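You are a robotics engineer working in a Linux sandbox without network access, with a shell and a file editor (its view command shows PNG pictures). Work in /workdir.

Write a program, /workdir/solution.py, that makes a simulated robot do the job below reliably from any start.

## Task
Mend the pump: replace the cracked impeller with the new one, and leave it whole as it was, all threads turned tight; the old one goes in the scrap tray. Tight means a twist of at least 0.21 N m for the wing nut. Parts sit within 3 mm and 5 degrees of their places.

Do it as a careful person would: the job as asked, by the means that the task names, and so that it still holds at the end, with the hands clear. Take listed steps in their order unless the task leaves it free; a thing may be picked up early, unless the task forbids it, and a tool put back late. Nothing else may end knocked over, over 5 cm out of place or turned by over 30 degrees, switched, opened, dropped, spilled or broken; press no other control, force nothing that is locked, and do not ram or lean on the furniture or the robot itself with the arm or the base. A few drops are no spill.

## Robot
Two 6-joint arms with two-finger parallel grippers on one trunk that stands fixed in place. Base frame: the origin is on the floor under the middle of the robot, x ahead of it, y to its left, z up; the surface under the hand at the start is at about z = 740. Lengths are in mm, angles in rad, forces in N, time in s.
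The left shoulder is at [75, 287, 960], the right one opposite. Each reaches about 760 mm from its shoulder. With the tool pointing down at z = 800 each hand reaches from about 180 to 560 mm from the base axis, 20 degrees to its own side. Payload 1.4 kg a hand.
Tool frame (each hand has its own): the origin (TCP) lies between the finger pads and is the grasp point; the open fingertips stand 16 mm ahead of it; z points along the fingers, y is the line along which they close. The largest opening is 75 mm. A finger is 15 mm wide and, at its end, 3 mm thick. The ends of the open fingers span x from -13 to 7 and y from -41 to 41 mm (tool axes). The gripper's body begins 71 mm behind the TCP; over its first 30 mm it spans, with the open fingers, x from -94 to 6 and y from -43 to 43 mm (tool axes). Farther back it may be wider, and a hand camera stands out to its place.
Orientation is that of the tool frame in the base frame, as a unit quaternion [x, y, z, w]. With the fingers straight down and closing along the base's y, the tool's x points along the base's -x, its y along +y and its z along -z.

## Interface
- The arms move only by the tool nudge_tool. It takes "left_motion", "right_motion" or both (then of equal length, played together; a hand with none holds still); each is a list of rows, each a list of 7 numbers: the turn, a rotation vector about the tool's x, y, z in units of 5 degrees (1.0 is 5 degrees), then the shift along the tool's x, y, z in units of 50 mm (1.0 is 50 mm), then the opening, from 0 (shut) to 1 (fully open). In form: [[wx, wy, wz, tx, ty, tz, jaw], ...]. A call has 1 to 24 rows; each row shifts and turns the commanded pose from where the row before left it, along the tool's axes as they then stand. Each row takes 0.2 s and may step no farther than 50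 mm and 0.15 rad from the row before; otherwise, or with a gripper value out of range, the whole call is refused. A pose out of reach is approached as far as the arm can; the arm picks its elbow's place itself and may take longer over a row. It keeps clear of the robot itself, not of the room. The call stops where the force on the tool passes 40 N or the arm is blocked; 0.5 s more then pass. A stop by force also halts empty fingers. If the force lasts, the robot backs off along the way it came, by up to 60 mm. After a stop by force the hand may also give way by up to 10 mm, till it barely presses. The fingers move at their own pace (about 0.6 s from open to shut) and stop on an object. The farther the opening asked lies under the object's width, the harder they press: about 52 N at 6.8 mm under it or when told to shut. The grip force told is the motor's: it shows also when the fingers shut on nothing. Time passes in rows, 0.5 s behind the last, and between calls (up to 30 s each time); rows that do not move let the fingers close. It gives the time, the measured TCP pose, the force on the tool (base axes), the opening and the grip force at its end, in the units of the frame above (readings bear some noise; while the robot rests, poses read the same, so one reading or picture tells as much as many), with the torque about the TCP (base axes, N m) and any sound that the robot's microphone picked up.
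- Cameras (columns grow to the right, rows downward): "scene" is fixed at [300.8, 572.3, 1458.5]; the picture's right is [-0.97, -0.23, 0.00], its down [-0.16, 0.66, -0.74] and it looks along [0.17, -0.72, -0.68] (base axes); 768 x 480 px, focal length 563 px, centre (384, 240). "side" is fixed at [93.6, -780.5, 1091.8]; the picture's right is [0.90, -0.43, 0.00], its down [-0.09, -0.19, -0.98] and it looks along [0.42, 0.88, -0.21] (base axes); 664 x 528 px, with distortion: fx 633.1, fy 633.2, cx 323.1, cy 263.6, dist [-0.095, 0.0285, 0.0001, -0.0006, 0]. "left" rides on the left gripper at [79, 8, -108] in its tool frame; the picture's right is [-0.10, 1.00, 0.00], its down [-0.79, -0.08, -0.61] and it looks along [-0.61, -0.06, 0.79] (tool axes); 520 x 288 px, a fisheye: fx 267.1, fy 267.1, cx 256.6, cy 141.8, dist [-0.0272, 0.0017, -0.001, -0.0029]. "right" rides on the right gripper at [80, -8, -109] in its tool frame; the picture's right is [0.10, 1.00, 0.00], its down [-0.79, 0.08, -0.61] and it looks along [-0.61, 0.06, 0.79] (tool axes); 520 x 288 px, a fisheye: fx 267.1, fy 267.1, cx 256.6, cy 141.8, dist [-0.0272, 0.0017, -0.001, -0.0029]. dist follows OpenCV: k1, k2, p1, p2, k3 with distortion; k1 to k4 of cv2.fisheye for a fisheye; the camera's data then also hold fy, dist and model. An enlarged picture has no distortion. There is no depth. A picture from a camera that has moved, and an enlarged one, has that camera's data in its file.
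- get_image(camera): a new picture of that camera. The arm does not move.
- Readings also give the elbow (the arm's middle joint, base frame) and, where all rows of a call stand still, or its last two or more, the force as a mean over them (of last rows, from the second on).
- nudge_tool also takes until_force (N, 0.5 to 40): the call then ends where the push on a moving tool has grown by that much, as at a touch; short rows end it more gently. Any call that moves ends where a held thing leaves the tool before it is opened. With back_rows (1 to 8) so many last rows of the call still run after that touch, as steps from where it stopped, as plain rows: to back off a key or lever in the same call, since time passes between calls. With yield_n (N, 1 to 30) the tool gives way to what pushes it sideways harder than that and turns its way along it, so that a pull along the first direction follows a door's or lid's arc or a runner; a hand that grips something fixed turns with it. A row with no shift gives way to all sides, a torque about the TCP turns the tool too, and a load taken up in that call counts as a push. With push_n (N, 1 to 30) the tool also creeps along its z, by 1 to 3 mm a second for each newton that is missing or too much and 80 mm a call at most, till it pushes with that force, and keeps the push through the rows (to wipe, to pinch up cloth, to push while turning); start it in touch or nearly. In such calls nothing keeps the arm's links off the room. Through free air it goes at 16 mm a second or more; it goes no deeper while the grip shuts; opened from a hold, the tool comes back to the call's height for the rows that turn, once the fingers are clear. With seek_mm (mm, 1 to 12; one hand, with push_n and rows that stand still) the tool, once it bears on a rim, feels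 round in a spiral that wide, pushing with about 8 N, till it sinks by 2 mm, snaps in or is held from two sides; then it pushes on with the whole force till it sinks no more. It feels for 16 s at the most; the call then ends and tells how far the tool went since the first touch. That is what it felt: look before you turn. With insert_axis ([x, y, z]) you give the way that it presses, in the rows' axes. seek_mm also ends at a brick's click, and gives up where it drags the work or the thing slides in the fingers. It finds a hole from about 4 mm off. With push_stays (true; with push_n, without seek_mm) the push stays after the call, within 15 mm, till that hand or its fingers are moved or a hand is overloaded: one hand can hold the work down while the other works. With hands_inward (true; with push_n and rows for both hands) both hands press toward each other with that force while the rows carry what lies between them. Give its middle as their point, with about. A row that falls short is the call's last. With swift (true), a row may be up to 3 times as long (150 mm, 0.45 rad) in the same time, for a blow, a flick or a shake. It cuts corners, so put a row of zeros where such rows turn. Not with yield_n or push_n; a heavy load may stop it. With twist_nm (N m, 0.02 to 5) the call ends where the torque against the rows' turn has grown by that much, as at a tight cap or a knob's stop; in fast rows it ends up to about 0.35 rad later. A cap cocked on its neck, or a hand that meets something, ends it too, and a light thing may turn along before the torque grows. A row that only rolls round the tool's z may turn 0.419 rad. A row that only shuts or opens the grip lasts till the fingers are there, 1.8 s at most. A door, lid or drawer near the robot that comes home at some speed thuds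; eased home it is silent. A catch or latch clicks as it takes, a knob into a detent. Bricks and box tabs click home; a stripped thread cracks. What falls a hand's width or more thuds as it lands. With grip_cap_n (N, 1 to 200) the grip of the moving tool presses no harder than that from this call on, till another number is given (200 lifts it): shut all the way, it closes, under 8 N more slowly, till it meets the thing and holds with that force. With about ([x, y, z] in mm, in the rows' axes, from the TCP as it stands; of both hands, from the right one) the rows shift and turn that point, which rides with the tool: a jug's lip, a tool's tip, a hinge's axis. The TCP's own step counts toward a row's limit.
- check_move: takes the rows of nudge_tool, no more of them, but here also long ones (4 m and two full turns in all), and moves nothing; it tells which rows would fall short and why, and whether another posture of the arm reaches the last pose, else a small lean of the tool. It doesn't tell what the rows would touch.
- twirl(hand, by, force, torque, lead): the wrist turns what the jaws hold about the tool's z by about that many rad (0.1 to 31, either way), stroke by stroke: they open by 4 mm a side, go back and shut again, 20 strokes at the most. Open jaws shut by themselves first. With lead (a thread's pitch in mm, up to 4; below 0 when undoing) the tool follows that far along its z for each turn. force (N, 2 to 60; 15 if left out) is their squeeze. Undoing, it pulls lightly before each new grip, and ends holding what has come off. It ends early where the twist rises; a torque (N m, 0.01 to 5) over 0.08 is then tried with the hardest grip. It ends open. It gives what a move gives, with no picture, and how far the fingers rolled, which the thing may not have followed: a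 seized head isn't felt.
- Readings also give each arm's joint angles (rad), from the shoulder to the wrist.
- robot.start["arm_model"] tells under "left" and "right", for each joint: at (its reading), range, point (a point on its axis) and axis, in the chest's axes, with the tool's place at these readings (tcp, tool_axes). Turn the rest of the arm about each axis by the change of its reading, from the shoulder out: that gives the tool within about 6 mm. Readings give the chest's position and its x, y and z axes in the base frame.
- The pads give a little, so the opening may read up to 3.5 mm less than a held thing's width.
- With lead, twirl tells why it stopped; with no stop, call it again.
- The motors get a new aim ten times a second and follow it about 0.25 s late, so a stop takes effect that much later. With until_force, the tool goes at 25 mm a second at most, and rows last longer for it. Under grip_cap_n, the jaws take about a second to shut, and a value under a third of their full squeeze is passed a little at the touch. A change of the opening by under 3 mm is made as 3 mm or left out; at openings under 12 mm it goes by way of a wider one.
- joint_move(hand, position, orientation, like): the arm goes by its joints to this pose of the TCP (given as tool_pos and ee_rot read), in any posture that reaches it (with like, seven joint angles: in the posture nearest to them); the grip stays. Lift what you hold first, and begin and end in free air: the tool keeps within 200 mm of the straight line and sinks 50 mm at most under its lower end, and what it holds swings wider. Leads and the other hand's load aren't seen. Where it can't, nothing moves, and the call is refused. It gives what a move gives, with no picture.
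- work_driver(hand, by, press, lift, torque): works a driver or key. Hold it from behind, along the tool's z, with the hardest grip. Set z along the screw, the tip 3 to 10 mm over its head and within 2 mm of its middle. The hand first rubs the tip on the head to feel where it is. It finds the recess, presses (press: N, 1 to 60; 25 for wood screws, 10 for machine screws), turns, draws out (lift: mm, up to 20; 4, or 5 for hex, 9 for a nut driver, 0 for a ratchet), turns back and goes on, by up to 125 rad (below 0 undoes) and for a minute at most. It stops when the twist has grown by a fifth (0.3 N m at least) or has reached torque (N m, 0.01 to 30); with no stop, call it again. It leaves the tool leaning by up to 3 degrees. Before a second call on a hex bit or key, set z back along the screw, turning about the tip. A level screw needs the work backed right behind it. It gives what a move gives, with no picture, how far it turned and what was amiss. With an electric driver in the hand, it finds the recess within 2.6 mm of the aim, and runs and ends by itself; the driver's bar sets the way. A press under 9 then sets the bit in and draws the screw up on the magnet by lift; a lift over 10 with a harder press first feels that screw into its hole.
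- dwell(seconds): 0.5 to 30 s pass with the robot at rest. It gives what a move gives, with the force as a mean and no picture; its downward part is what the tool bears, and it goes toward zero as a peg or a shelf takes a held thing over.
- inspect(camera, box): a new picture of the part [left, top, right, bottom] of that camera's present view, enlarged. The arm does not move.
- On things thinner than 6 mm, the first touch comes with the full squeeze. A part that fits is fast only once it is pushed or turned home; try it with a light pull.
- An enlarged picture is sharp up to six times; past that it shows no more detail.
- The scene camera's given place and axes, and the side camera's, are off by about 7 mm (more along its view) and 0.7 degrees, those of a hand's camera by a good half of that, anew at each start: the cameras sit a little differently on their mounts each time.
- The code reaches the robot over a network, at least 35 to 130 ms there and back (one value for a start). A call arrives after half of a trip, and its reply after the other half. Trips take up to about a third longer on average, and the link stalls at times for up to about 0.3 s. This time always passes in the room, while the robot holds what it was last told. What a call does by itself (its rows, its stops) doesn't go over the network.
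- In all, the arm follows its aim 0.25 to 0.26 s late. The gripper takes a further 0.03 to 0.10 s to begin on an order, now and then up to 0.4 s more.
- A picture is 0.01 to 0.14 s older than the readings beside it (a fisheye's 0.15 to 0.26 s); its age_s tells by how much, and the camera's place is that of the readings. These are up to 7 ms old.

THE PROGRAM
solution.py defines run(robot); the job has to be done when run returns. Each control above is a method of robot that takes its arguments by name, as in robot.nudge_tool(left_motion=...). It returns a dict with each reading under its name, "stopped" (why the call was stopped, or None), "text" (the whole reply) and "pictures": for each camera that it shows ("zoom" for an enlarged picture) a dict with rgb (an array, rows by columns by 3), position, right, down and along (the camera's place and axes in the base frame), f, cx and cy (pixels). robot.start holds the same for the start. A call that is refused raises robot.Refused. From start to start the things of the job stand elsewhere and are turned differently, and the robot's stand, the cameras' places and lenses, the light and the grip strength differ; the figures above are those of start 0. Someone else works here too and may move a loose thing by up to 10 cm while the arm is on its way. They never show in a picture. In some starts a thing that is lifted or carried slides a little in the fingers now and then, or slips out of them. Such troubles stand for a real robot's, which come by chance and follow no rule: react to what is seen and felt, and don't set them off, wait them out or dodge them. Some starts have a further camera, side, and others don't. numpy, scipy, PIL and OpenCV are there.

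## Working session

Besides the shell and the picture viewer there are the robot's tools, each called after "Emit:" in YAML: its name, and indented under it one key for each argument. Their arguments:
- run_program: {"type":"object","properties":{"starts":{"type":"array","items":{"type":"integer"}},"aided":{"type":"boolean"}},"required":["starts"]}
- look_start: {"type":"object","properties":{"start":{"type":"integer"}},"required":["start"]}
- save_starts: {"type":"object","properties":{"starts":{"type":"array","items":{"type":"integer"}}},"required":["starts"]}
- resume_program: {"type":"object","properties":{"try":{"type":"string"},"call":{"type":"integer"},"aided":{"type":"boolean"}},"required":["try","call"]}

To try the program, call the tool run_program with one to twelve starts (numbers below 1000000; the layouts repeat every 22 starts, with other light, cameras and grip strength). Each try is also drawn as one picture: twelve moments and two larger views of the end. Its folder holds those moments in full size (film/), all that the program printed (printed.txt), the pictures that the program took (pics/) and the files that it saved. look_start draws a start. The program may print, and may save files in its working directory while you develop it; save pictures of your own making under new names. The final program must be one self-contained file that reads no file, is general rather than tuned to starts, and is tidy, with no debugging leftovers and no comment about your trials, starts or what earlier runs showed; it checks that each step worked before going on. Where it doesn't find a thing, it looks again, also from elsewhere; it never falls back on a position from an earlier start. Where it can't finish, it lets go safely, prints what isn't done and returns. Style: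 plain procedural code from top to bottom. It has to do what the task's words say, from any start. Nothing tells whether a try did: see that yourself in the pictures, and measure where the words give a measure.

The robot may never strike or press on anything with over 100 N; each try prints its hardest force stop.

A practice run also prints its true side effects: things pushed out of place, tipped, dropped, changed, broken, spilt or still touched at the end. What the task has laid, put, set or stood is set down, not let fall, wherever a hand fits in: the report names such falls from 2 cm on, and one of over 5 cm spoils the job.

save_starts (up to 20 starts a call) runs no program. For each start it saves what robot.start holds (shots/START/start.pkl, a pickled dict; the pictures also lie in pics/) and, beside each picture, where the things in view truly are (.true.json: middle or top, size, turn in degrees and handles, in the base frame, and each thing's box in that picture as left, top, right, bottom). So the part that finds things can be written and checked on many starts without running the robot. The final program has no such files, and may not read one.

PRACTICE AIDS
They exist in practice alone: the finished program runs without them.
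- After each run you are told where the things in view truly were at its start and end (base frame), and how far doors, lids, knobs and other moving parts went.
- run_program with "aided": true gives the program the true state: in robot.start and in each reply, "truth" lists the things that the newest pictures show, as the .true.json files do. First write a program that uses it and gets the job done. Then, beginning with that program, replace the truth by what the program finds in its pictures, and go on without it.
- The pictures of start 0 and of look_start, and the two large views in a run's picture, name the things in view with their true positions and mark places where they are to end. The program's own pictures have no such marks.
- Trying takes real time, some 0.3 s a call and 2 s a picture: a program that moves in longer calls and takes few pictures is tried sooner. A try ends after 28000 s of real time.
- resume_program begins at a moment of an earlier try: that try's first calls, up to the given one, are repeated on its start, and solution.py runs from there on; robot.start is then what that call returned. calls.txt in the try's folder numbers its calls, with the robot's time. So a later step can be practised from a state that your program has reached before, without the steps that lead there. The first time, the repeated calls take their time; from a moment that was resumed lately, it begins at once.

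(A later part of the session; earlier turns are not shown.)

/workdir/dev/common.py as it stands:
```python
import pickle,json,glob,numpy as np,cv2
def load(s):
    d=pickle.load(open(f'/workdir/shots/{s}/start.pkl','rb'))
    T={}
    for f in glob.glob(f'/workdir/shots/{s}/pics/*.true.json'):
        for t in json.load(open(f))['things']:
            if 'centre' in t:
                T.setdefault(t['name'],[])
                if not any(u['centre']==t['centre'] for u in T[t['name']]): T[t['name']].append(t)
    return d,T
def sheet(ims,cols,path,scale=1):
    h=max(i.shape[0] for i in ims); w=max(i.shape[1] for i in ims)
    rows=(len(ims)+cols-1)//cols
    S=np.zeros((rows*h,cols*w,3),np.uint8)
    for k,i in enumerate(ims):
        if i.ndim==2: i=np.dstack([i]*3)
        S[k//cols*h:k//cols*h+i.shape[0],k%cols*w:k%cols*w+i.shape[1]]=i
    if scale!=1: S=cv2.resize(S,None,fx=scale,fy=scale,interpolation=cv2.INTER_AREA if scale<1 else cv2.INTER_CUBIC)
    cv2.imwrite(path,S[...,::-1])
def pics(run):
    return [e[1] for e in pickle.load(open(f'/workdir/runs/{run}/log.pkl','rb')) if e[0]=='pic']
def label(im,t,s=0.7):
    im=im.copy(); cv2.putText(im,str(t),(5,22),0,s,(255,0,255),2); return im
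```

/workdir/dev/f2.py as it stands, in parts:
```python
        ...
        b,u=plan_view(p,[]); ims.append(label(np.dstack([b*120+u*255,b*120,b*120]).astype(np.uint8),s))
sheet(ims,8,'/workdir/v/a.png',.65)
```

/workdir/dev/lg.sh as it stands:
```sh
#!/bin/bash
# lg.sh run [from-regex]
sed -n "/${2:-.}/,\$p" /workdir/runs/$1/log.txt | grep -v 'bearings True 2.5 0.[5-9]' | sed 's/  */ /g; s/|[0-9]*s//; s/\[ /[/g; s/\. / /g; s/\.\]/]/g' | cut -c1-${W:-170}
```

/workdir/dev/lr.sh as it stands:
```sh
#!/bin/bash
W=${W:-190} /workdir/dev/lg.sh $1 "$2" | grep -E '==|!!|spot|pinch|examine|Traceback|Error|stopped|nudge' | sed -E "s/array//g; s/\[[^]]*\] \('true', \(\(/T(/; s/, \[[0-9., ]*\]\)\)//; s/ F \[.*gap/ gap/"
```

```bash
cd /workdir; for s in 138 146; do echo "--- $s"; W=200 dev/lg.sh 040_start$s 'done take_off right' | grep -v plausible | sed -n '1,60p'; done
```

```text
--- 138
#274 == done take_off right nut t None
#274 checkpoint 274
#274 way cover right [-3.2 -1.9 22.2] yaw 30.0 tilt 15.0
#276 travel right [-2.2 -1.6 909.1] yaw 30.0 tilt 14.9 err [1.1 0.3 -0.2] 45.9
#278 spot cover True 1 0.67 [-0.2 -0.2 832.2] yaw -0.3 tilt 0.1 [-0.2 -0.2 0.2 0.1 -0 -0.3] ('true', (array([0., 0., 843]), -90.0, 0, [832.0, 855.0]))
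#281 spot cover True 1 0.66 [0 0 831.9] yaw -0.1 tilt 0.1 [0.2 0.2 -0.3 0.1 0 0.2] ('true', (array([0., 0., 843]), -90.0, 0, [832.0, 855.0]))
#284 pinch cover [-3.4 -1.9 854.2] yaw 30.0 tilt 14.9 F [1.5 0.31 0.2 ] T [0.08 0.14 -0.02] gap 30.3 54.2
#285 bear -2 [0.5 0.7 837.6] yaw -0.0 tilt 0.4 F [2 1 -3] 30.3
#286 bear -2 [0.2 0.3 842.4] yaw -0.1 tilt 0.1 F [-2 -2 -4] 30.3
#287 bear -2 [1.5 1.5 850.5] yaw -0.1 tilt 0.8 F [1 1 -3] 30.3
#288 bear -2 [2.3 1.3 857.9] yaw -0.2 tilt 0.5 F [3 4 -3] 30.3
#288 !! parking there is no free place for the cover
#288 [-1.3 -0.8 880.2] yaw 29.9 tilt 15.3 F [3.28 3.51 -3.3 ] T [0 -0.01 -0.04] gap 30.3 53.9
#288 == PRINT Mishap: there is no free place for the cover.
#288 == free hands
#288 !! parking there is no free place for the cover
#288 [-1.3 -0.8 880.2] yaw 29.9 tilt 15.3 F [3.28 3.51 -3.3 ] T [0 -0.01 -0.04] gap 30.3 53.9
#288 == PRINT there is no free place for the cover
#291 let go [-3.8 -2.9 914.1] yaw 29.9 tilt 14.3 F [-2.89 -1.61 -2.5 ] T [0.02 -0.04 -0.06] gap 45.1 0.0
#293 travel right [-88.5 -63.3 966.9] yaw 34.9 tilt 16.1 err [1 -0 1.9] 75.1
#294 bearings False 4 0.38 [0.15 -0.98 -0.41 0.45 -0.75 -0.14]
#295 anyhow [170 84 775] (4.2, '[59.6 64.3 752.9] yaw -139.9 tilt 78.3')
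#296 anyhow [159 -182 775] (4.2, '[161.8 -178.6 836.9] yaw -102.3 tilt 51.8')
#297 anyhow [259 112 775] (-0.8, '[183 45.1 824.8] yaw 15.8 tilt 83.7')
#297 == comb cover False False
#299 bearings False 2.5 0.38 [0.61 -0.52 -1.29 0.33 -0.48 0.01]
#299 bearings False 8 0.38 [0.25 -0.72 -1.11 0.52 -0.87 -0.1 ]
#299 !! look the pump is not where it was
#299 [-88.5 -63.3 966.9] yaw 34.9 tilt 16.1 F [-1.3 -0.91 -1.1 ] T [0 -0.01 0 ] gap 75.1 0.1
#299 == PRINT Mishap: the pump is not where it was.
#299 == free hands
#301 travel right [-149 -315.1 989.5] yaw 0.4 tilt 0.2 err [0.3 -0.5 -0.5] 75.1
#303 travel left [-78.2 79.6 965.6] yaw -45.2 tilt 15.7 err [-0.7 1.6 0.6] 74.7
#304 recognise r 95 [0 0] 0.33 [-0.7 0.3 754.2] yaw 0.0 tilt 1.0
#306 travel left [-172 91.3 965.2] yaw -55.8 tilt 15.8 err [0 0.4 0.2] 74.7
#307 recognise r 95 [0 0] 0.46 [-1 -1 751.8] yaw 0.2 tilt 0.8
#307 recognise r 95 [-29 35] 0.42 [-2.8 0.6 755.4] yaw 0.5 tilt 1.3
#307 recognise r 95 [19 -156] 0.22 [0.5 -134.8 751.9] yaw 132.7 tilt 1.4
#308 bearings True 8 0.43 [-0.4 -1.87 -1.25 -0.07 0.64 -0.1 ]
#310 travel left [-78.1 78.1 963.7] yaw -45.3 tilt 16.0 err [-0.6 0.1 -1.3] 74.7
#311 bearings False 4 0.36 [-0.35 -0.25 -0.47 0.22 -0.19 0.21]
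#313 travel left [-101.9 244.1 963.5] yaw -23.7 tilt 15.6 err [-0.3 -0.2 -1.5] 74.7
#314 bearings True 4 0.51 [1.27 -3.6 -4.41 -0.1 0.11 -0.41]
#316 travel left [-152.1 424.9 989 ] yaw 0.1 tilt 0.2 err [0.5 -0.5 -1 ] 74.7
#318 travel right [-91.2 -64.6 963.6] yaw 34.9 tilt 15.4 err [-1.2 -1.3 -1.4] 75.1
#319 recognise r 95 [0 0] 0.36 [-1.1 -1.3 758.8] yaw 0.5 tilt 2.2
#319 recognise r 95 [27 16] 0.37 [0.8 0.1 752.9] yaw 0.4 tilt 1.0
#321 travel right [-185.9 -77.2 967.8] yaw 45.6 tilt 16.4 err [0.9 1.5 2.8] 75.1
#322 recognise r 95 [0 0] 0.5 [1.3 -0.2 752.3] yaw 0.1 tilt 1.1
#322 recognise r 95 [23 98] 0.2 [59.9 71.6 744.6] yaw 70.2 tilt 0.8
#322 recognise r 95 [-14 -0] 0.51 [0.9 -0.4 752.8] yaw 0.2 tilt 1.0
#322 recognise r 95 [25 -183] 0.2 [-4 -214.5 747.7] yaw 97.5 tilt 1.0
#323 bearings True 8 0.45 [0.85 0.69 -1.07 0.13 0.02 0.01]
#325 travel right [-91.3 -63.4 963.8] yaw 35.3 tilt 15.8 err [-1.3 -0.2 -1.2] 75.1
#326 bearings False 4 0.4 [0.51 -1.27 -0.51 0.03 -0.59 0.06]
#328 travel right [-107 -214.4 966.2] yaw 7.3 tilt 16.1 err [1.2 -0.2 1.2] 75.1
#329 bearings True 4 0.46 [1.92 0.72 -1.63 0.05 0.2 0.22]
#329 == survey [('tray', '[68.9 -227.7 752 ] yaw -2.3 tilt 0.0', ('true', (array([70., -230., 764]), -90.0, 0, [752.0, 777.0]))), ('new impeller', '[11.2 158.7 752 ] yaw 24.9 tilt 0.0', ('true', (arra
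#329 checkpoint s329
#331 travel right [-89.9 -64.3 963.2] yaw 35.0 tilt 15.6 err [0.1 -1.1 -1.8] 75.1
--- 146
#298 == done take_off right nut t None
#298 checkpoint 298
#298 way cover left [-3.2 1.9 22.2] yaw -30.0 tilt 15.0
#300 travel left [-4.2 2.1 907.8] yaw -29.9 tilt 14.7 err [-1 0.2 -1.4] 46.0
#302 spot cover True 1 0.63 [-0.1 -0 831.9] yaw -0.3 tilt 0.1 [-0.1 -0 -0.1 0 0.1 -0.3] ('true', (array([0., 0., 843]), -90.0, 0, [832.0, 855.0]))
#305 spot cover True 1 0.62 [-0.4 0 832.1] yaw -0.5 tilt 0.1 [-0.3 0 0.2 0 0 -0.2] ('true', (array([0., 0., 843]), -90.0, 0, [832.0, 855.0]))
#309 pinch cover [-2.7 1.9 855.2] yaw -30.5 tilt 15.1 F [0 0 0.3] T [0.04 0.07 0.05] gap 30.4 52.1
#310 bear -2 [0.8 -0.7 840.6] yaw -0.6 tilt 0.2 F [3 -1 -2] 30.4
#311 bear -2 [0.6 -0.9 848.1] yaw -0.6 tilt 0.1 F [2 -1 -2] 30.4
#312 nudge_tool left 4 t 462.2 [509.9, 92.3, 894.1] F [-0.2, 1.5, -0.3] T [-0.01, 0.03, 0.02] gap 0.0 39.2 ['stopped in row 4 (left hand): the held thing left the tool; the commanded pose is now the m
#312 !! play the cover slipped out of the fingers
#312 [3.4 -2 891.5] yaw -30.5 tilt 17.8 F [-0.23 1.5 -0.3 ] T [-0.01 0.03 0.02] gap 0.0 39.2
#312 == PRINT Mishap: the cover slipped out of the fingers.
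#312 == free hands
#318 travel left [-91.3 42.5 965 ] yaw -26.4 tilt 16.1 err [0.4 -2.2 0 ] 74.9
#319 bearings False 4 0.38 [-2.36 0.92 4.04 0.76 -1.22 0.04]
#320 anyhow [71 -69 783] (2.8, '[38.2 -28.5 784.6] yaw -25.4 tilt 73.8')
#321 anyhow [-6 85 784] (5.5, '[-5.8 5.9 834.8] yaw 8.8 tilt 15.0')
#322 anyhow [-3 -226 775] (0.7, '[14.8 -230.1 823.6] yaw 125.6 tilt 64.6')
#322 == comb cover False False
#324 bearings False 2.5 0.39 [-1.54 0.67 3.3 0.68 -0.51 0.06]
#324 bearings False 8 0.37 [-5.5 0.25 6.24 1.43 -3.51 0.1 ]
#324 !! look the pump is not where it was
#324 [-91.3 42.5 965 ] yaw -26.4 tilt 16.1 F [0.5 -0.19 -0.8 ] T [-0.03 0.04 -0.01] gap 74.9 0.0
#324 == PRINT Mishap: the pump is not where it was.
#324 == free hands
#326 travel left [-99.7 48.2 964.7] yaw -26.3 tilt 15.8 err [-1 -0.4 -0.3] 74.9
#327 recognise r 95 [0 0] 0.39 [-1.2 2 755.9] yaw -0.1 tilt 0.8
#327 recognise r 95 [-1 -39] 0.39 [-1.2 2.2 756.8] yaw 0.1 tilt 1.4
#327 recognise r 95 [7 -235] 0.18 [68.6 -244.1 746.2] yaw 165.4 tilt 1.7
#328 bearings False 8 0.38 [-3.15 1.15 5.1 0.89 -1.4 0.05]
#330 travel left [-202.1 60.5 965.5] yaw -33.0 tilt 15.8 err [0 0.4 0.5] 74.9
#331 recognise r 95 [0 0] 0.51 [-2.2 2.2 755.6] yaw 0.3 tilt 0.7
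#331 recognise r 95 [-34 -7] 0.53 [2.2 -2.2 749.3] yaw 0.0 tilt 0.5
#331 recognise r 95 [25 -161] 0.21 [-8.6 -146.9 748.9] yaw 121.6 tilt 1.8
#331 recognise r 95 [-34 189] 0.12 [9.3 124.2 754.9] yaw -11.4 tilt 1.0
#332 bearings True 8 0.45 [-1.39 0.03 2.24 0.38 -0.18 0.2 ]
#334 travel left [-98.7 47.2 964.4] yaw -26.3 tilt 15.9 err [-0 -1.3 -0.6] 74.9
#335 bearings False 4 0.38 [-2.65 0.91 3.5 0.82 -1.05 0.02]
#337 travel left [-113.8 205.7 964.7] yaw -2.6 tilt 16.0 err [0.6 0.6 -0.3] 74.9
#338 bearings True 4 0.46 [1.96 -0.54 -0.35 -0.4 -0.17 -0.13]
#340 travel left [-249.2 295.3 991.4] yaw 1.2 tilt 0.7 err [0.6 0.2 1.4] 74.9
#342 travel right [-124.9 -110.3 963.9] yaw 41.0 tilt 22.4 err [0.8 -0.5 -1.1] 74.9
#343 recognise r 95 [0 0] 0.48 [-0.4 -0.3 753.2] yaw 0.3 tilt 0.4
#343 recognise r 95 [-10 -11] 0.47 [-0.2 -0.4 753.2] yaw 0.1 tilt 0.4
#344 bearings True 8 0.4 [-0.78 -0.7 1.62 0.31 -0.15 -0.06]
#346 travel right [-125.1 -110.8 963.5] yaw 41.0 tilt 22.4 err [0.6 -1 -1.5] 74.9
#347 bearings True 4 0.47 [0.21 -0.25 -0.55 -0.01 -0.09 0.17]
#349 travel right [-98.7 -240.9 965 ] yaw 22.4 tilt 15.9 err [-1.4 0.6 0 ] 74.9
#350 bearings True 4 0.49 [-0.13 -0.5 -0.59 0.04 0 -0.07]
#350 == survey [('tray', '[71.9 -235.6 752 ] yaw -0.5 tilt 0.0', ('true', (array([70., -230., 764]), -90.0, 0, [752.0, 777.0]))), ('new impeller', '[-13.6 194.8 752 ] yaw 33.9 tilt 0.0', ('true', (arr
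#350 checkpoint s350
#352 travel right [-232.2 -443.7 991.6] yaw 1.0 tilt 0.4 err [0.8 1 1.6] 74.9
#354 travel left [-98.5 48.3 963.8] yaw -26.2 tilt 15.7 err [0.2 -0.3 -1.2] 74.9
#355 bearings False 4 0.38 [-2.94 0.02 3.59 0.78 -1.04 -0.13]
#356 anyhow [73 -68 783] (5.4, '[67.7 -31.4 756.1] yaw -1.7 tilt 59.0')
#357 anyhow [-17 82 784] (4.2, '[-6.8 3.2 840 ] yaw -174.0 tilt 7.3')
#358 anyhow [-9 -228 775] (3.5, '[0.4 -284.6 821.1] yaw -51.4 tilt 30.4')
#359 anyhow [-78 -76 775] (-2.1, '[-84.6 9 841.8] yaw -141.8 tilt 72.9')
#359 == comb cover False False
```

```bash
cd /workdir/dev; cat > /tmp/v.py <<'E'
import sys; sys.path.insert(0,'/workdir/dev')
from kv import *
ims=[]
for s in (137,138,139,135,133,146):
    f=sorted(glob.glob(f'/workdir/runs/040_start{s}/bare*.png'),key=lambda f:int(re.findall(r'bare(\d+)',f)[0]))[0]
    im=cv2.imread(f)[::-1,::-1][80:220,10:-10];im=cv2.resize(im,None,fx=2,fy=2,interpolation=0);cv2.putText(im,str(s),(5,20),0,.7,(0,0,255),2);ims.append(im)
cv2.imwrite('/workdir/v/a.png',np.vstack([np.hstack(ims[i:i+2]) for i in (0,2,4)]))
E
python3 /tmp/v.py; grep -h parking ../runs/040_start13[789]/log.txt | cut -c1-150
```

```text
#150|366s parking (None,) [-120.   15.  752.] yaw 51.0 tilt 0.0
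#257|633s parking (None,) [ -75. -120.  752.] yaw 27.3 tilt 0.0
#281|678s parking (None,) [ -90. -225.  752.] yaw -23.5 tilt 0.0
#154|384s parking (None,) [-90. 120. 752.] yaw 138.6 tilt 0.0
#263|653s parking (None,) [ -90. -120.  752.] yaw 25.9 tilt 0.0
#288|700s !! parking there is no free place for the cover
#288|703s !! parking there is no free place for the cover
#143|348s parking (None,) [-120.   15.  752.] yaw 45.2 tilt 0.0
#249|610s parking (None,) [ -90. -120.  752.] yaw 21.8 tilt 0.0
#274|653s !! parking there is no free place for the cover
#274|653s !! parking there is no free place for the cover
#301|758s !! parking there is no free place for the cover
#301|758s !! parking there is no free place for the cover
#432|1146s !! parking there is no free place for the cover
#432|1147s !! parking there is no free place for the cover
```

View /workdir/v/a.png

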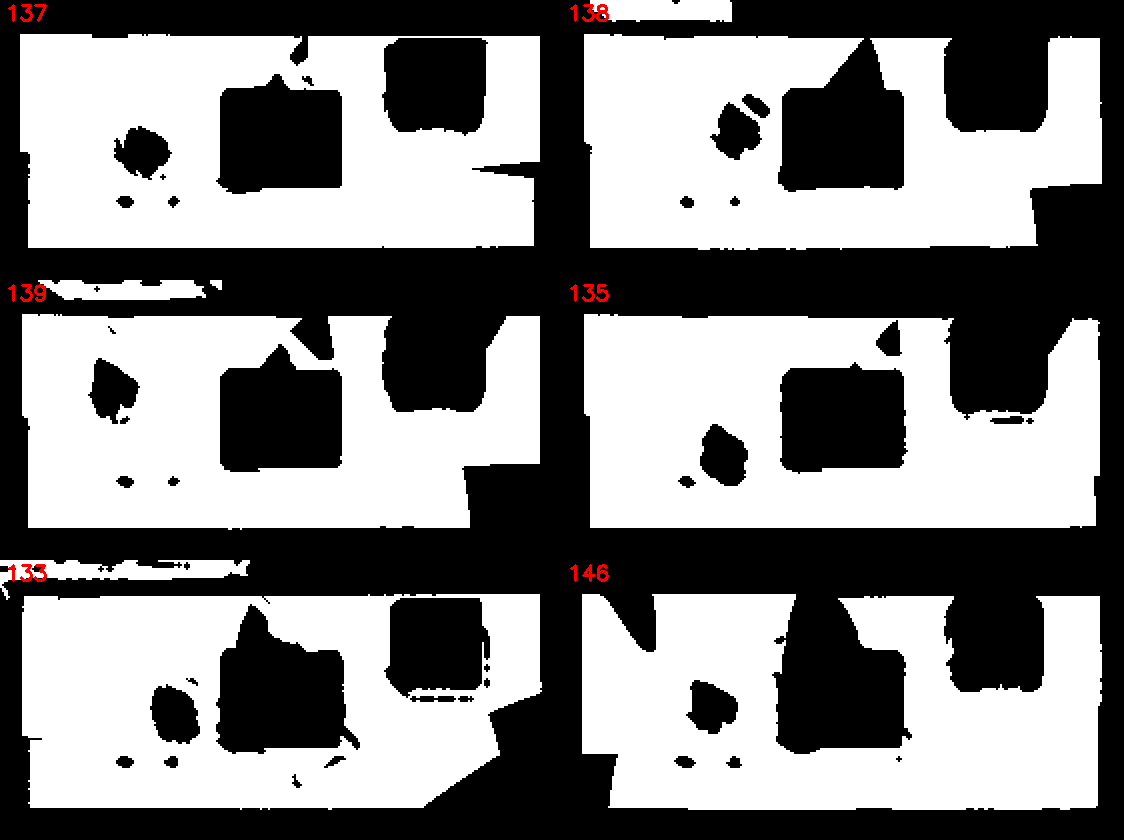

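```bash
cd /workdir; echo --- 140; W=200 dev/lg.sh 040_start140 'done screw_on left' | grep -v -E 'plausible|anyhow' | awk '/PRINT/{p=NR} {a[NR]=$0} END{for(i=p-34;i<=NR&&i<p+30;i++)print a[i]}'; echo --- 168;  W=200 dev/lg.sh 040_start168 'done take_off cover' | grep -v -E 'plausible|anyhow' | sed -n '1,62p'
```

```text
--- 140
#786 spot right nut True 1 0.49 [0 -58.3 835.1] yaw 44.2 tilt 0.2 [-0 -0 -0.1 0 -0.1 4.6] ('true', (array([0., -58., 847]), -45.0, 0, [837.0, 858.0]))
#789 spot right nut True 1 0.54 [0.1 -58.5 835.3] yaw 45.0 tilt 0.1 [0.1 -0.2 0.2 0.2 0.1 0.8] ('true', (array([0., -58., 847]), -45.0, 0, [837.0, 858.0]))
#792 stroke 93 81 read [-2.4 -60.8 858.8] yaw 40.4 tilt 12.8 Tz 0.02 F [1 -1 0] 30.7 60.2
#793 stroke 81 69 read [-3.1 -60.5 858.8] yaw 28.4 tilt 12.8 Tz 0.0 F [-0 0 0] 30.7 59.9
#794 stroke 69 57 read [-3.1 -59.4 859.2] yaw 16.7 tilt 12.7 Tz 0.09 F [2 -1 1] 30.7 60.2
#795 stroke 57 45 read [-2.8 -58.5 859.5] yaw 4.7 tilt 13.0 Tz 0.08 F [3 -3 3] 30.7 60.3
#796 stroke 45 33 read [-3.2 -58.1 859.5] yaw -7.2 tilt 12.8 Tz 0.05 F [3 -3 2] 30.7 60.3
#797 stroke 33 21 read [-2.8 -57.4 859.3] yaw -19.5 tilt 13.0 Tz 0.07 F [0 -1 1] 30.7 59.9
#798 stroke 21 9 read [-2.2 -56.4 859.2] yaw -31.5 tilt 12.9 Tz 0.06 F [-0 -1 0] 30.7 59.9
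#799 stroke 9 -3 read [-2.3 -56.3 858.8] yaw -43.4 tilt 13.3 Tz 0.08 F [-1 -0 1] 30.7 59.9
#800 stroke -3 -15 read [-1.7 -55.9 859.3] yaw -55.5 tilt 13.5 Tz -0.04 F [3 -2 1] 30.7 59.9
#801 stroke -15 -27 read [-0.3 -54.7 859.3] yaw -67.3 tilt 13.1 Tz 0.04 F [2 -2 2] 30.7 60.1
#802 stroke -27 -39 read [-0.3 -55.1 859.4] yaw -79.4 tilt 13.3 Tz 0.07 F [-0 -0 1] 30.7 60.2
#803 stroke -39 -51 read [-0 -55.2 859.6] yaw -91.3 tilt 13.5 Tz 0.07 F [0 -0 0] 30.7 59.2
#804 stroke -51 -63 read [0.9 -55.1 859.6] yaw -103.3 tilt 13.4 Tz -0.02 F [-3 1 -0] 30.7 59.7
#805 stroke -63 -75 read [1.6 -55.1 859.6] yaw -115.3 tilt 13.5 Tz 0.04 F [2 -2 1] 30.7 60.1
#806 stroke -75 -87 read [1.5 -55.8 858.9] yaw -127.5 tilt 13.3 Tz 0.02 F [-4 3 -0] 30.7 59.5
#807 stroke -87 -92 read [2.7 -54.7 859 ] yaw -132.5 tilt 13.3 Tz 0.08 F [-1 0 1] 30.7 59.8
#812 spot right nut True 1 0.54 [0.2 -58.5 834.7] yaw -139.7 tilt 0.1 [0.1 0 -0 0.2 0 0.7] ('true', (array([0., -58., 847]), 130.0, 0, [836.0, 857.0]))
#814 stroke 89 77 read [-2.1 -59.9 858.4] yaw 36.1 tilt 12.8 Tz 0.03 F [1 -2 2] 30.7 59.9
#815 stroke 77 65 read [-2.5 -59.4 858.8] yaw 24.1 tilt 12.7 Tz 0.06 F [1 -2 1] 30.7 59.9
#816 stroke 65 53 read [-2.7 -58.8 859 ] yaw 12.2 tilt 12.8 Tz 0.02 F [0 -1 1] 30.7 59.9
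#817 stroke 53 41 read [-2.4 -57.6 859.3] yaw 0.4 tilt 13.2 Tz 0.06 F [5 -6 0] 30.7 60.0
#818 stroke 41 29 read [-2.7 -57.5 858.9] yaw -11.0 tilt 12.8 Tz 0.12 F [-0 -1 1] 30.7 59.9
#819 stroke 29 26 read [-3.3 -57.9 858.6] yaw -14.2 tilt 12.9 Tz 0.08 F [-2 1 0] 30.7 59.4
#820 stroke 26 23 read [-3.2 -57.7 858.6] yaw -16.8 tilt 12.9 Tz 0.21 F [-1 1 0] 30.7 59.6
#821 stroke 23 20 read [-2.7 -57.2 858.6] yaw -19.4 tilt 12.9 Tz 0.18 F [-2 0 -0] 30.7 60.3
#822 stroke 20 17 read [-2.2 -56.7 858.7] yaw -22.4 tilt 13.0 Tz 0.26 F [0 -3 0] 30.7 59.4
#823 stroke 17 14 read [-2.5 -56.8 858.6] yaw -25.2 tilt 13.0 Tz 0.28 F [-1 -1 0] 30.7 59.2
#824 stroke 14 11 read [-2.6 -57 858.6] yaw -28.1 tilt 13.0 Tz 0.32 F [-1 -0 1] 30.7 59.9
#825 stroke 11 8 read [-2.4 -56.6 858.5] yaw -31.0 tilt 13.1 Tz 0.33 F [-1 -2 1] 30.7 59.4
#826 stroke 8 5 read [-2.8 -57.1 858.5] yaw -33.8 tilt 13.0 Tz 0.41 F [-1 -1 0] 30.7 59.7
#832 recognise r 17 [0 -58] 0.66 [0.7 -59.3 834.5] yaw 140.9 tilt 0.7
#832 !! do_up the right nut is not tight on the cover
#832 == PRINT Mishap: the right nut is not tight on the cover.
#832 == free hands
#837 travel left [-78.3 14 963.6] yaw -40.8 tilt 15.5 err [3.5 0.5 -1.4] 74.6
#838 bearings True 4 0.51 [-0.63 -0.1 -0.75 0.12 -0.24 0.38]
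#844 == comb right nut False False
#846 recognise r 17 [0 -58] 0.68 [0.6 -59 835.1] yaw 141.3 tilt 0.8
#848 travel left [-2.9 -55.9 901.5] yaw -41.4 tilt 12.7 err [-0.3 -0.2 -1.4] 51.7
#850 recognise r 17 [0 -58] 0.66 [0.5 -58.9 834.9] yaw 140.9 tilt 0.8
#857 spot right nut True 1 0.64 [0.5 -58.9 835 ] yaw 140.8 tilt 0.8 [0 0 0.2 0 -0.1 -0.1] ('true', (array([0., -58., 847]), 51.0, 0, [836.0, 857.0]))
#859 stroke 9 -3 read [-3.6 -56.9 858.7] yaw -41.4 tilt 12.8 Tz 0.28 F [-3 1 0] 30.7 60.1
#860 stroke -3 -6 read [-3.1 -56.6 858.4] yaw -44.3 tilt 13.0 Tz 0.38 F [-2 1 -0] 30.7 59.7
#861 stroke -6 -9 read [-3.3 -56.9 858.5] yaw -47.0 tilt 13.0 Tz 0.38 F [-2 1 1] 30.7 59.9
#867 recognise r 17 [0 -58] 0.64 [0.7 -59.1 834.7] yaw 133.0 tilt 0.6
#867 == done screw_on right nut t None
#867 checkpoint 867
#867 == free hands
#872 travel left [-133.1 302.4 988.8] yaw -0.2 tilt 0.5 err [-0.1 -1.6 -1.2] 51.7
#872 == end 1292.4
--- 168
#344 == done take_off cover t None
#344 checkpoint 344
#344 way old impeller right [-4.9 -2.8 47.6] yaw 30.0 tilt 35.0
#346 travel left [-254.3 294.5 989.8] yaw 2.1 tilt 0.5 err [1.8 -0.5 -0.2] 45.3
#348 travel right [-2.1 -5.5 905.6] yaw 29.9 tilt 35.1 err [2.8 -2.6 1 ] 32.5
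#350 spot old impeller True 1 0.84 [-0.2 -0.2 802.2] yaw -0.1 tilt 0.1 [-0.2 -0.2 0.2 0 -0.1 -0.1] ('true', (array([0., 0., 824]), -90.0, 0, [802.0, 846.0]))
#353 bearings True 2.5 0.46 [-0.65 0.24 1.79 -0.43 0.45 0.14]
#353 spot old impeller True 1 0.82 [-1.2 -0.9 801 ] yaw -0.1 tilt 0.1 [-1 -0.8 -1.1 -0.1 0 -0 ] ('true', (array([0., 0., 824]), -90.0, 0, [802.0, 846.0]))
#356 pinch old impeller [-5.6 -3.2 847.5] yaw 29.8 tilt 35.3 F [1.29 0.25 0.6 ] T [0.07 0.05 0.01] gap 16.6 52.3
#357 bear -2 [-0.4 -1 802.3] yaw -0.2 tilt 0.5 F [0 -0 -4] 17.0
#358 bear -5 [0.9 -1.9 802.7] yaw -0.3 tilt 0.4 F [-0 1 -10] 17.0
#359 bear -8 [0.8 -1.1 803.8] yaw -0.2 tilt 0.1 F [3 4 -10] 17.0
#360 bear -11 [0.5 -0.5 805.1] yaw -0.4 tilt 0.2 F [1 0 -14] 17.0
#361 bear -14 [0.8 -0.1 807.1] yaw -0.4 tilt 0.2 F [11 10 -16] 17.0
#362 bear -17 [1.6 -0.2 807.8] yaw -0.4 tilt 0.1 F [9 10 -19] 17.0
#363 bear -20 [1.6 0.3 815.3] yaw -0.5 tilt 0.1 F [6 5 -17] 17.0
#364 bear -20 [1.3 0.7 815.9] yaw -0.5 tilt 0.2 F [-0 -1 -21] 17.0
#365 bear -23 [2.2 0.6 817.8] yaw -0.5 tilt 0.1 F [8 8 -18] 17.0
#366 nudge_tool right 4 t 553.5 [504.2, 100.0, 869.9] F [-6.2, -7.2, -4.9] T [0.06, -0.1, -0.01] gap 17.0 52.3 ['stopped in row 4 (right hand): the arm was blocked; the commanded pose is now the measu
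#366 bear -26 [-0.1 -1.1 819.5] yaw -0.3 tilt 0.8 F [-6 -7 -5] 17.0
#367 bear 0 [-1.1 -0.4 819.1] yaw -0.2 tilt 0.3 F [2 2 2] 17.0
#367 !! fetch the old impeller does not come off
#367 == PRINT Mishap: the old impeller does not come off.
#367 == free hands
#370 let go [-1.3 -2 914.7] yaw 29.5 tilt 35.6 F [-2.22 -2.28 -1.1 ] T [0.06 -0.02 0 ] gap 31.8 0.1
#373 travel right [-40.8 -269.3 959.9] yaw 16.1 tilt 16.0 err [-2.8 -1.2 -5.1] 75.0
#374 bearings True 4 0.61 [0.76 0.78 0.05 0.25 -0.2 -0.01]
#375 recognise r 78 [80 -227] 0.96 [71.9 -232 753.1] yaw -0.1 tilt 0.6
#377 travel right [-228.4 -444.4 988.6] yaw 1.8 tilt 0.3 err [1.4 0.1 -1.4] 75.0
#379 travel left [-98.2 47 963.2] yaw -25.7 tilt 15.9 err [0.5 1 -1.8] 75.0
#380 bearings True 4 0.52 [-0.18 -1.93 -1.13 0.46 0.31 -0.06]
#381 == comb old impeller [-1.4 1.2 821.8] yaw -60.4 tilt 0.0 ('true', (array([-1., -1., 842]), -90.0, 1, [820.0, 864.0]))
#383 recognise r 29 [0 0] 0.6 [-0.8 0.1 820.4] yaw -0.1 tilt 0.2
#383 way old impeller right [-4.9 -2.8 47.6] yaw 30.0 tilt 35.0
#385 travel left [-255 294.6 989.5] yaw 2.1 tilt 0.5 err [1.1 -0.4 -0.5] 75.0
#387 travel right [-6.3 -3.4 920.8] yaw 30.0 tilt 34.9 err [-0.6 -0.4 -2.2] 32.5
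#389 spot old impeller True 1 0.61 [-0 0 819.7] yaw -0.1 tilt 0.5 [0.8 -0 -0.6 0 -0.4 0 ] ('true', (array([-1., -1., 842]), -90.0, 1, [820.0, 864.0]))
#392 spot old impeller True 1 0.64 [0.2 0 819.9] yaw 0.0 tilt 0.9 [0.2 0 0.2 0.1 -0.4 0.1] ('true', (array([-1., -1., 842]), -90.0, 1, [820.0, 864.0]))
#395 pinch old impeller [-5.1 -3.4 868.3] yaw 29.9 tilt 36.2 F [1.56 1.26 0.5 ] T [-0.01 0.04 -0.02] gap 16.6 52.3
#396 bear -2 [0.9 -0.4 820.8] yaw -0.0 tilt 0.2 F [-0 -2 -7] 17.0
#397 bear -5 [1 0.3 821.4] yaw 0.1 tilt 0.3 F [-3 -2 -11] 17.0
#398 bear -8 [2.2 -0.4 823 ] yaw -0.1 tilt 0.1 F [7 8 -12] 17.0
#399 bear -11 [1.4 0.7 823 ] yaw -0.1 tilt 0.2 F [-1 -2 -15] 17.0
#400 bear -14 [1.3 1.2 824 ] yaw -0.1 tilt 0.2 F [-0 -2 -20] 17.0
#401 bear -17 [1.5 1.2 829.3] yaw -0.0 tilt 0.2 F [4 4 -18] 17.0
#402 bear -17 [28.7 26.3 941.7] yaw 0.6 tilt 13.2 F [4 4 0] 17.0
#404 travel right [66 -234.1 865.6] yaw 29.7 tilt 34.9 err [-1.9 0.3 1.1] 17.0
#406 spot tray True 1 0.91 [71.3 -233.6 752.5] yaw -0.9 tilt 0.1 [-1.4 -2 0.5 0.1 -0 -0.8] ('true', (array([70., -230., 764]), -90.0, 0, [752.0, 777.0]))
#408 examine True 0.0 17.0 1 0.6 [73.4 -233.2 815.7] yaw -0.6 tilt 1.4 [0.7 0.5 0.4 0.8 -1.4 -0.2] ('true', (array([73., -229., 837]), -90.0, 1, [814.0, 860.0]))
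#409 carry err [-1.3 -0.1 1.1] trim [1.8 1.3 1 ]
#410 bear 0 [69.1 -233.4 757.4] yaw -0.6 tilt 0.4 F [-0 -1 2] 17.0
#413 let go [64.4 -236 840.6] yaw 29.4 tilt 33.3 F [-2 -0.07 -0.1 ] T [0.02 -0.02 -0.01] gap 31.8 0.1
#415 spot old impeller True 1 0.72 [71 -233.3 756.7] yaw -0.5 tilt 0.4 [2 -0 -0.8 0.1 -0.8 0.1] ('true', (array([71., -229., 778]), -90.0, 0, [756.0, 800.0]))
#417 spot tray True 1 0.85 [70.9 -233.7 752.2] yaw -0.1 tilt 0.1 [-0.4 -0.1 -0.2 -0.1 0.1 0.7] ('true', (array([70., -230., 764]), -90.0, 0, [752.0, 777.0]))
#417 == done scrap old impeller t None
#417 checkpoint 417
#417 way new impeller left [-3.2 -1.9 49.2] yaw 30.0 tilt 15.0
#419 travel right [-229.6 -441.6 992.2] yaw 2.1 tilt 0.1 err [0.1 2.9 2.2] 31.8
#421 travel left [-19.3 195.2 854.1] yaw 3.9 tilt 14.6 err [-1.6 0.6 -2.2] 32.3
#423 spot new impeller True 1 0.74 [-13.8 194.2 753.2] yaw -26.3 tilt 0.3 [0.2 -0.6 1.2 0.2 0.2 -0.2] ('true', (array([-14., 191., 774]), -116.0, 0, [752.0, 796.0]))
#426 spot new impeller True 1 0.72 [-13.9 194.6 753.4] yaw -26.3 tilt 0.3 [-0.1 0.4 0.2 0 0 0 ] ('true', (array([-14., 191., 774]), -116.0, 0, [752.0, 796.0]))
#429 pinch new impeller [-18.1 194.5 803.6] yaw 3.8 tilt 14.9 F [-2.99 -0.21 0.5 ] T [0 -0.03 0.02] gap 11.0 51.9
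```

```bash
cd /workdir; wc -l src/*.py; cat src/i_job.py
```

```text
   74 src/a_geo.py
  248 src/b_arm.py
  263 src/c_vis.py
   78 src/d_parts.py
  164 src/e_look.py
  136 src/f_plan.py
  142 src/g_handle.py
  237 src/h_find.py
  301 src/i_job.py
 1643 total


# ---------------------------------------------------------------- moving parts about


def stance(hand):
    """The held part's pose on the mat with the tool heading along x: upright, or as nearly so as the hand can lean."""
    grip = inv(ARM[hand]['grasp'])
    pose = at(yaw=-yaw_of(grip))
    along = (pose @ grip)[:3, 2]
    lean = np.arctan2(along[0], -along[2])
    pose = frame(turn([0, lean - np.clip(lean, -0.63, 0.7), 0])) @ pose
    return at(z=MAT - apply(pose, edge_points(PARTS[ARM[hand]['holds']]['solids'], 1))[:, 2].min()) @ pose


def parking(hand, helper=None):
    """A pose on the bare mat for the held part, within easy reach of the hand and of the helper, if any."""
    name, grip, stood = ARM[hand]['holds'], inv(ARM[hand]['grasp']), stance(hand)
    radius, obstacles = PARTS[name]['radius'], all_but(name)
    places, margins = GRID[::5, ::5], ndimage.distance_transform_edt(JOB['bare'])[::5, ::5] * CELL - radius
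    for other, pose in PLACE.items():
        margins = np.minimum(margins, np.linalg.norm(places - pose[:2, 3], axis=2) - PARTS[other]['radius'] - radius - 20)
    costs = np.linalg.norm(places - held_pose(hand)[:2, 3], axis=2) + 0.5 * np.linalg.norm(places - shoulder(hand), axis=2) - 6 * np.minimum(margins, 15)
    places = places[margins > -4][np.argsort(costs[margins > -4])]
    for helpers, swing, wanted, place in product(([helper], []) if helper else ([],), (0, 60, -60, 120, -120), (0.15, 0.06, 0.0), places):
        pose = at(*place, 0, heading_to(hand, at(*place)) + swing) @ stood
        tools = [(hand, pose @ grip)] + [(one, at(*place, MAT) @ grip_on(name, heading_to(one, pose), 15)) for one in helpers]
        if all(ease(one, tool, name, obstacles) > wanted for one, tool in tools):
            return pose
    raise Trouble('there is no free place for the %s' % name)


def park(hand, helper=None):
    """Set the held part down on the mat. One that is held aslant tips on to its foot as the fingers open."""
    name, pose = ARM[hand]['holds'], parking(hand, helper)
    travel(hand, at(z=30) @ pose @ inv(ARM[hand]['grasp']))
    examine(hand)
    JOB['bare'] &= np.linalg.norm(GRID - pose[:2, 3], axis=2) > 10
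    set_down(hand, at(*pose[:2, 3], 0, yaw_of(pose @ inv(ARM[hand]['grasp']))) @ stance(hand))
    if not standing(name):
        PLACE[name] = at(*PLACE[name][:2, 3], MAT, yaw_of(PLACE[name]))
    if not spot(hand, name):
        raise Trouble('the %s does not stand where it was put' % name)


def pick_up(name, hand, grip):
    """Take a part, off its shaft or studs if it is on them. Gives the hand."""
    reach_for(hand, name, grip)
    engaged = on_pump(name) and tilt_of(PLACE[name]) < 12
    pinch(hand, name)
    hold(hand, name)
    if engaged and not pull_off(hand):
        raise Trouble('the %s does not come off' % name)
    return hand


def put_aside(name, helper=None):
    """Take a part as it lies and stand it on the mat."""
    way = best_way(name, [PLACE[name]]) or rescue_way(name)
    if way is None:
        raise Trouble('the %s is out of reach' % name)
    park(pick_up(name, *way), helper)


def fetch(name, targets):
    """Pick up a part so that it can be brought to one of the targets; where no hand can do both, by way of the mat."""
    for _ in range(3):
        way = best_way(name, targets)
        if way:
            return pick_up(name, *way)
        put_aside(name, nearest_hand(targets[0][:3, 3]))
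    raise Trouble('the %s cannot be brought where it belongs' % name)


# ---------------------------------------------------------------- the wing nuts

PITCH = 1.0
TWIST = 0.35  # N m as the motors read it: well over what is asked, whatever their friction adds
SWING_GAP = 52  # an opening at which the turning fingers clear both the wings and the cover's boss
ON_STUD = (0.7, 0.7, 1.5, 0.01, 0.01, 0.08)


def at_nut(hand, name, angle):
    """The tool's pose on a nut at its present height, turned by angle from the arm's own heading."""
    seat = PARTS[name]['seat']
    return raised(seat, PLACE[name][2, 3]) @ grip_on(name, heading_to(hand, seat) + angle, 13)


def angle_at(hand, name, pose):
    return wrap(yaw_of(pose) - heading_to(hand, PARTS[name]['seat']))


def come_to_nut(name):
    """Bring the open fingers round a nut on its stud. Gives the hand."""
    hand = nearest_hand(PARTS[name]['seat'][:3, 3])
    make_way(hand)
    travel(hand, at(z=45) @ at_nut(hand, name, 0), SWING_GAP)
    if not find_on_pump(hand, name):
        raise Trouble('the %s is not on its stud' % name)
    for height in (22, 8, 0):
        move(hand, at(z=height) @ at_nut(hand, name, 0), stride=8)
    return hand


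def turn_to(hand, name, angle, press=0.0):
    """Turn the tool round a nut's stud, briskly if it has far to go."""
    start = angle_at(hand, name, tool_pose(hand))
    count = int(max(np.ceil(abs(angle - start) / 16), 2))
    follow(hand, [at_nut(hand, name, step) for step in np.linspace(start, angle, count + 1)[1:]], press=press, swift=count > 2)


def regrip(hand, name, way, behind=0):
    """Take a nut by its wing tips for a stroke (way 1 undoes it, -1 does it up); a grip from behind bears more twist."""
    jaws(hand, SWING_GAP, 1)
    for again in range(3):
        angle = wrap(angle_at(hand, name, PLACE[name]) + way * 10, 180) - way * (10 + behind)
        if again and abs(angle - angle_at(hand, name, tool_pose(hand))) < 3:
            break
        turn_to(hand, name, angle)
        if np.linalg.norm(offset(at_nut(hand, name, angle), tool_pose(hand))[:2]) > 12:
            raise Trouble('a finger is caught on the %s' % name)
        if not spot(hand, name, ON_STUD) and not find_on_pump(hand, name):
            raise Trouble('the %s is not on its stud' % name)
    for _ in range(3):
        if np.linalg.norm(offset(at_nut(hand, name, angle), tool_pose(hand))[:3]) > 2.5:
            move(hand, at_nut(hand, name, angle), stride=4)
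    pinch(hand, name)
    return angle


def stroke(hand, name, angle, end, press=0.0):
    """Turn the pinched nut from angle to end."""
    PLACE[name] = bump(PLACE[name], np.r_[0, 0, PITCH * (end - angle) / 360, 0, 0, np.radians(end - angle)])
    turn_to(hand, name, end, press)
    return end


def unscrew(name):
    """Undo a nut and lift it off. Gives the hand that holds it."""
    hand = come_to_nut(name)
    free_at = PARTS[name]['seat'][2, 3] + PARTS[name]['rests_at']
    for count in range(24):
        angle = regrip(hand, name, 1, 0 if count else 6)
        if not count:
            angle = stroke(hand, name, angle, min(angle + 25, 90))
        elif PLACE[name][2, 3] > free_at - 0.4 or count > 14:
            angle = stroke(hand, name, angle, 0)
            hold(hand, name)
            before = held_pose(hand)
            if pull_off(hand):
                return hand
            PLACE[release(hand)] = before
        stroke(hand, name, angle, 90)
    raise Trouble('the %s does not come off' % name)


def tighten(hand, name, angle):
    """Turn the pinched nut on in small steps, feeling the twist. Tells whether it is tight before the stroke ends."""
    arm = ARM[hand]
    gap, twists = arm['gap'], [0.0, 0.0]
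    while angle > -92 and np.mean(twists[-2:]) < TWIST and abs(arm['gap'] - gap) < 1.3 and twists[-1] > max(twists) - 0.15:
        angle = stroke(hand, name, angle, max(angle - (12 if max(twists[-2:]) < 0.12 else 3), -92))
        twists.append(arm['torque'][2] + np.cross(tool_pose(hand)[:3, 3] - PLACE[name][:3, 3], arm['force'])[2] / 1000)
    play(hand, [aim_for(hand, arm['q'])] * 2)
    return np.mean(twists[-2:]) >= TWIST


def do_up(name):
    """Run a nut down its stud and turn it tight."""
    hand, seat, tight = come_to_nut(name), PARTS[name]['seat'][2, 3], False
    for _ in range(28):
        near = PLACE[name][2, 3] < seat + 1.1
        angle = regrip(hand, name, -1, 7 if near else 0)
        if near or PLACE[name][2, 3] < seat + 1.1:
            tight = tighten(hand, name, angle)
        else:
            stroke(hand, name, angle, -90, 3 if PLACE[name][2, 3] > seat + PARTS[name]['rests_at'] - 0.8 else 0)
        if tight:
            break
    jaws(hand, SWING_GAP, 1)
    turn_to(hand, name, 0)
    move(hand, at(z=25) @ tool_pose(hand), stride=12)
    if not (tight and find_on_pump(hand, name) and seated(name, 2)):
        raise Trouble('the %s is not tight on the cover' % name)


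# ---------------------------------------------------------------- the job


def take_off(name):
    """Take a nut or the cover off the pump and stand it on the mat."""
    if name in NUTS and on_pump(name):
        park(unscrew(name))
    elif not standing(name):
        put_aside(name)


def in_tray(name):
    x, y, z = apply(inv(PLACE['tray']) @ PLACE[name], [0, 0, PARTS[name]['height'] / 2])
    return abs(x) < 32 and abs(y) < 42 and z < 38


def scrap(name):
    """Stand a part in the tray."""
    if not in_tray(name):
        hand = fetch(name, [PLACE['tray'] @ at(z=4, yaw=yaw) for yaw in range(0, 360, 30)])
        target = best_target(hand, [PLACE['tray'] @ at(z=4, yaw=yaw) for yaw in range(0, 360, 30)])
        turned = inv(PLACE['tray']) @ target
        travel(hand, at(z=60) @ target @ inv(ARM[hand]['grasp']))
        if not spot(hand, 'tray'):
            raise Trouble('the tray is not where it was')
        examine(hand)
        set_down(hand, PLACE['tray'] @ turned)
        if not (spot(hand, name) and spot(hand, 'tray') and in_tray(name)):
            raise Trouble('the %s is not in the tray' % name)


def is_on(name):
    """Whether a part is as far down on its shaft or studs as it goes without being turned."""
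    return on_pump(name) and PLACE[name][2, 3] < PARTS[name]['seat'][2, 3] + PARTS[name]['rests_at'] + 1.8 and tilt_of(PLACE[name]) < 6


def put_on(name):
    """Put a part on its shaft or studs."""
    if not is_on(name):
        seat = PARTS[name]['seat']
        seats = [seat @ at(yaw=yaw) for yaw in range(0, 360, 20)] if name in NUTS else alike(name, seat)
        hand = fetch(name, seats)
        seat = best_target(hand, seats)
        enter(hand, seat)
        let_go(hand)
        PLACE[name] = at(z=PARTS[name]['rests_at']) @ seat
        if not (spot(hand, name, (1, 1, 3, 0.02, 0.02, 0.05)) and is_on(name)):
            raise Trouble('the %s has not gone home' % name)


def screw_on(name):
    put_on(name)
    do_up(name)


def free_hands():
    """Set down or leave in place whatever is held, and take the open hands up."""
    for hand in HANDS:
        arm = ARM[hand]
        arm['trim'] = np.zeros(6)
        if arm['holds'] and not over_seat(arm['holds'], held_pose(hand), -4):
            try:
                park(hand)
            except Trouble as trouble:
                print(trouble)
        if arm['holds']:
            let_go(hand)
        elif tool_pose(hand)[2, 3] < 900:
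            play(hand, [aim_for(hand, arm['q'])] * 2)
            jaws(hand, max(arm['gap'], 45), 1)
            move(hand, at(z=40) @ tool_pose(hand), stride=12)


def attempt(step, name):
    """Do a step; after a mishap, free the hands, see how things stand and try again."""
    for count in range(6):
        try:
            if count:
                free_hands()
                if count > 1:
                    survey()
                for sought in ['tray'] * (step is scrap) + [name]:
                    find(sought)
            return step(name)
        except (Trouble, JOB['robot'].Refused) as trouble:
            print('Mishap: %s.' % trouble)
    raise Trouble('too many mishaps with the %s' % name)


STEPS = [(take_off, 'left nut', 'take off the left nut'), (take_off, 'right nut', 'take off the right nut'),
         (take_off, 'cover', 'lift off the cover'), (scrap, 'old impeller', 'put the old impeller in the tray'),
         (put_on, 'new impeller', 'fit the new impeller'), (put_on, 'cover', 'put the cover back'),
         (screw_on, 'left nut', 'tighten the left nut'), (screw_on, 'right nut', 'tighten the right nut')]


def run(robot):
    set_up(robot)
    PLACE.clear()
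    PLACE.update({name: PARTS[name]['seat'] for name in (*NUTS, 'cover', 'old impeller')})
    done = 0
    try:
        for hand in HANDS:
            calibrate(hand)
        survey()
        for step, name, _ in STEPS:
            attempt(step, name)
            done += 1
    except Exception as trouble:
        print('Stopped: %s. Not done: %s.' % (trouble, ', '.join(words for _, _, words in STEPS[done:])))
    try:
        free_hands()
        for hand in HANDS:
            rest(hand)
    except (Trouble, robot.Refused) as trouble:
        print('The hands could not be taken back: %s.' % trouble)
```

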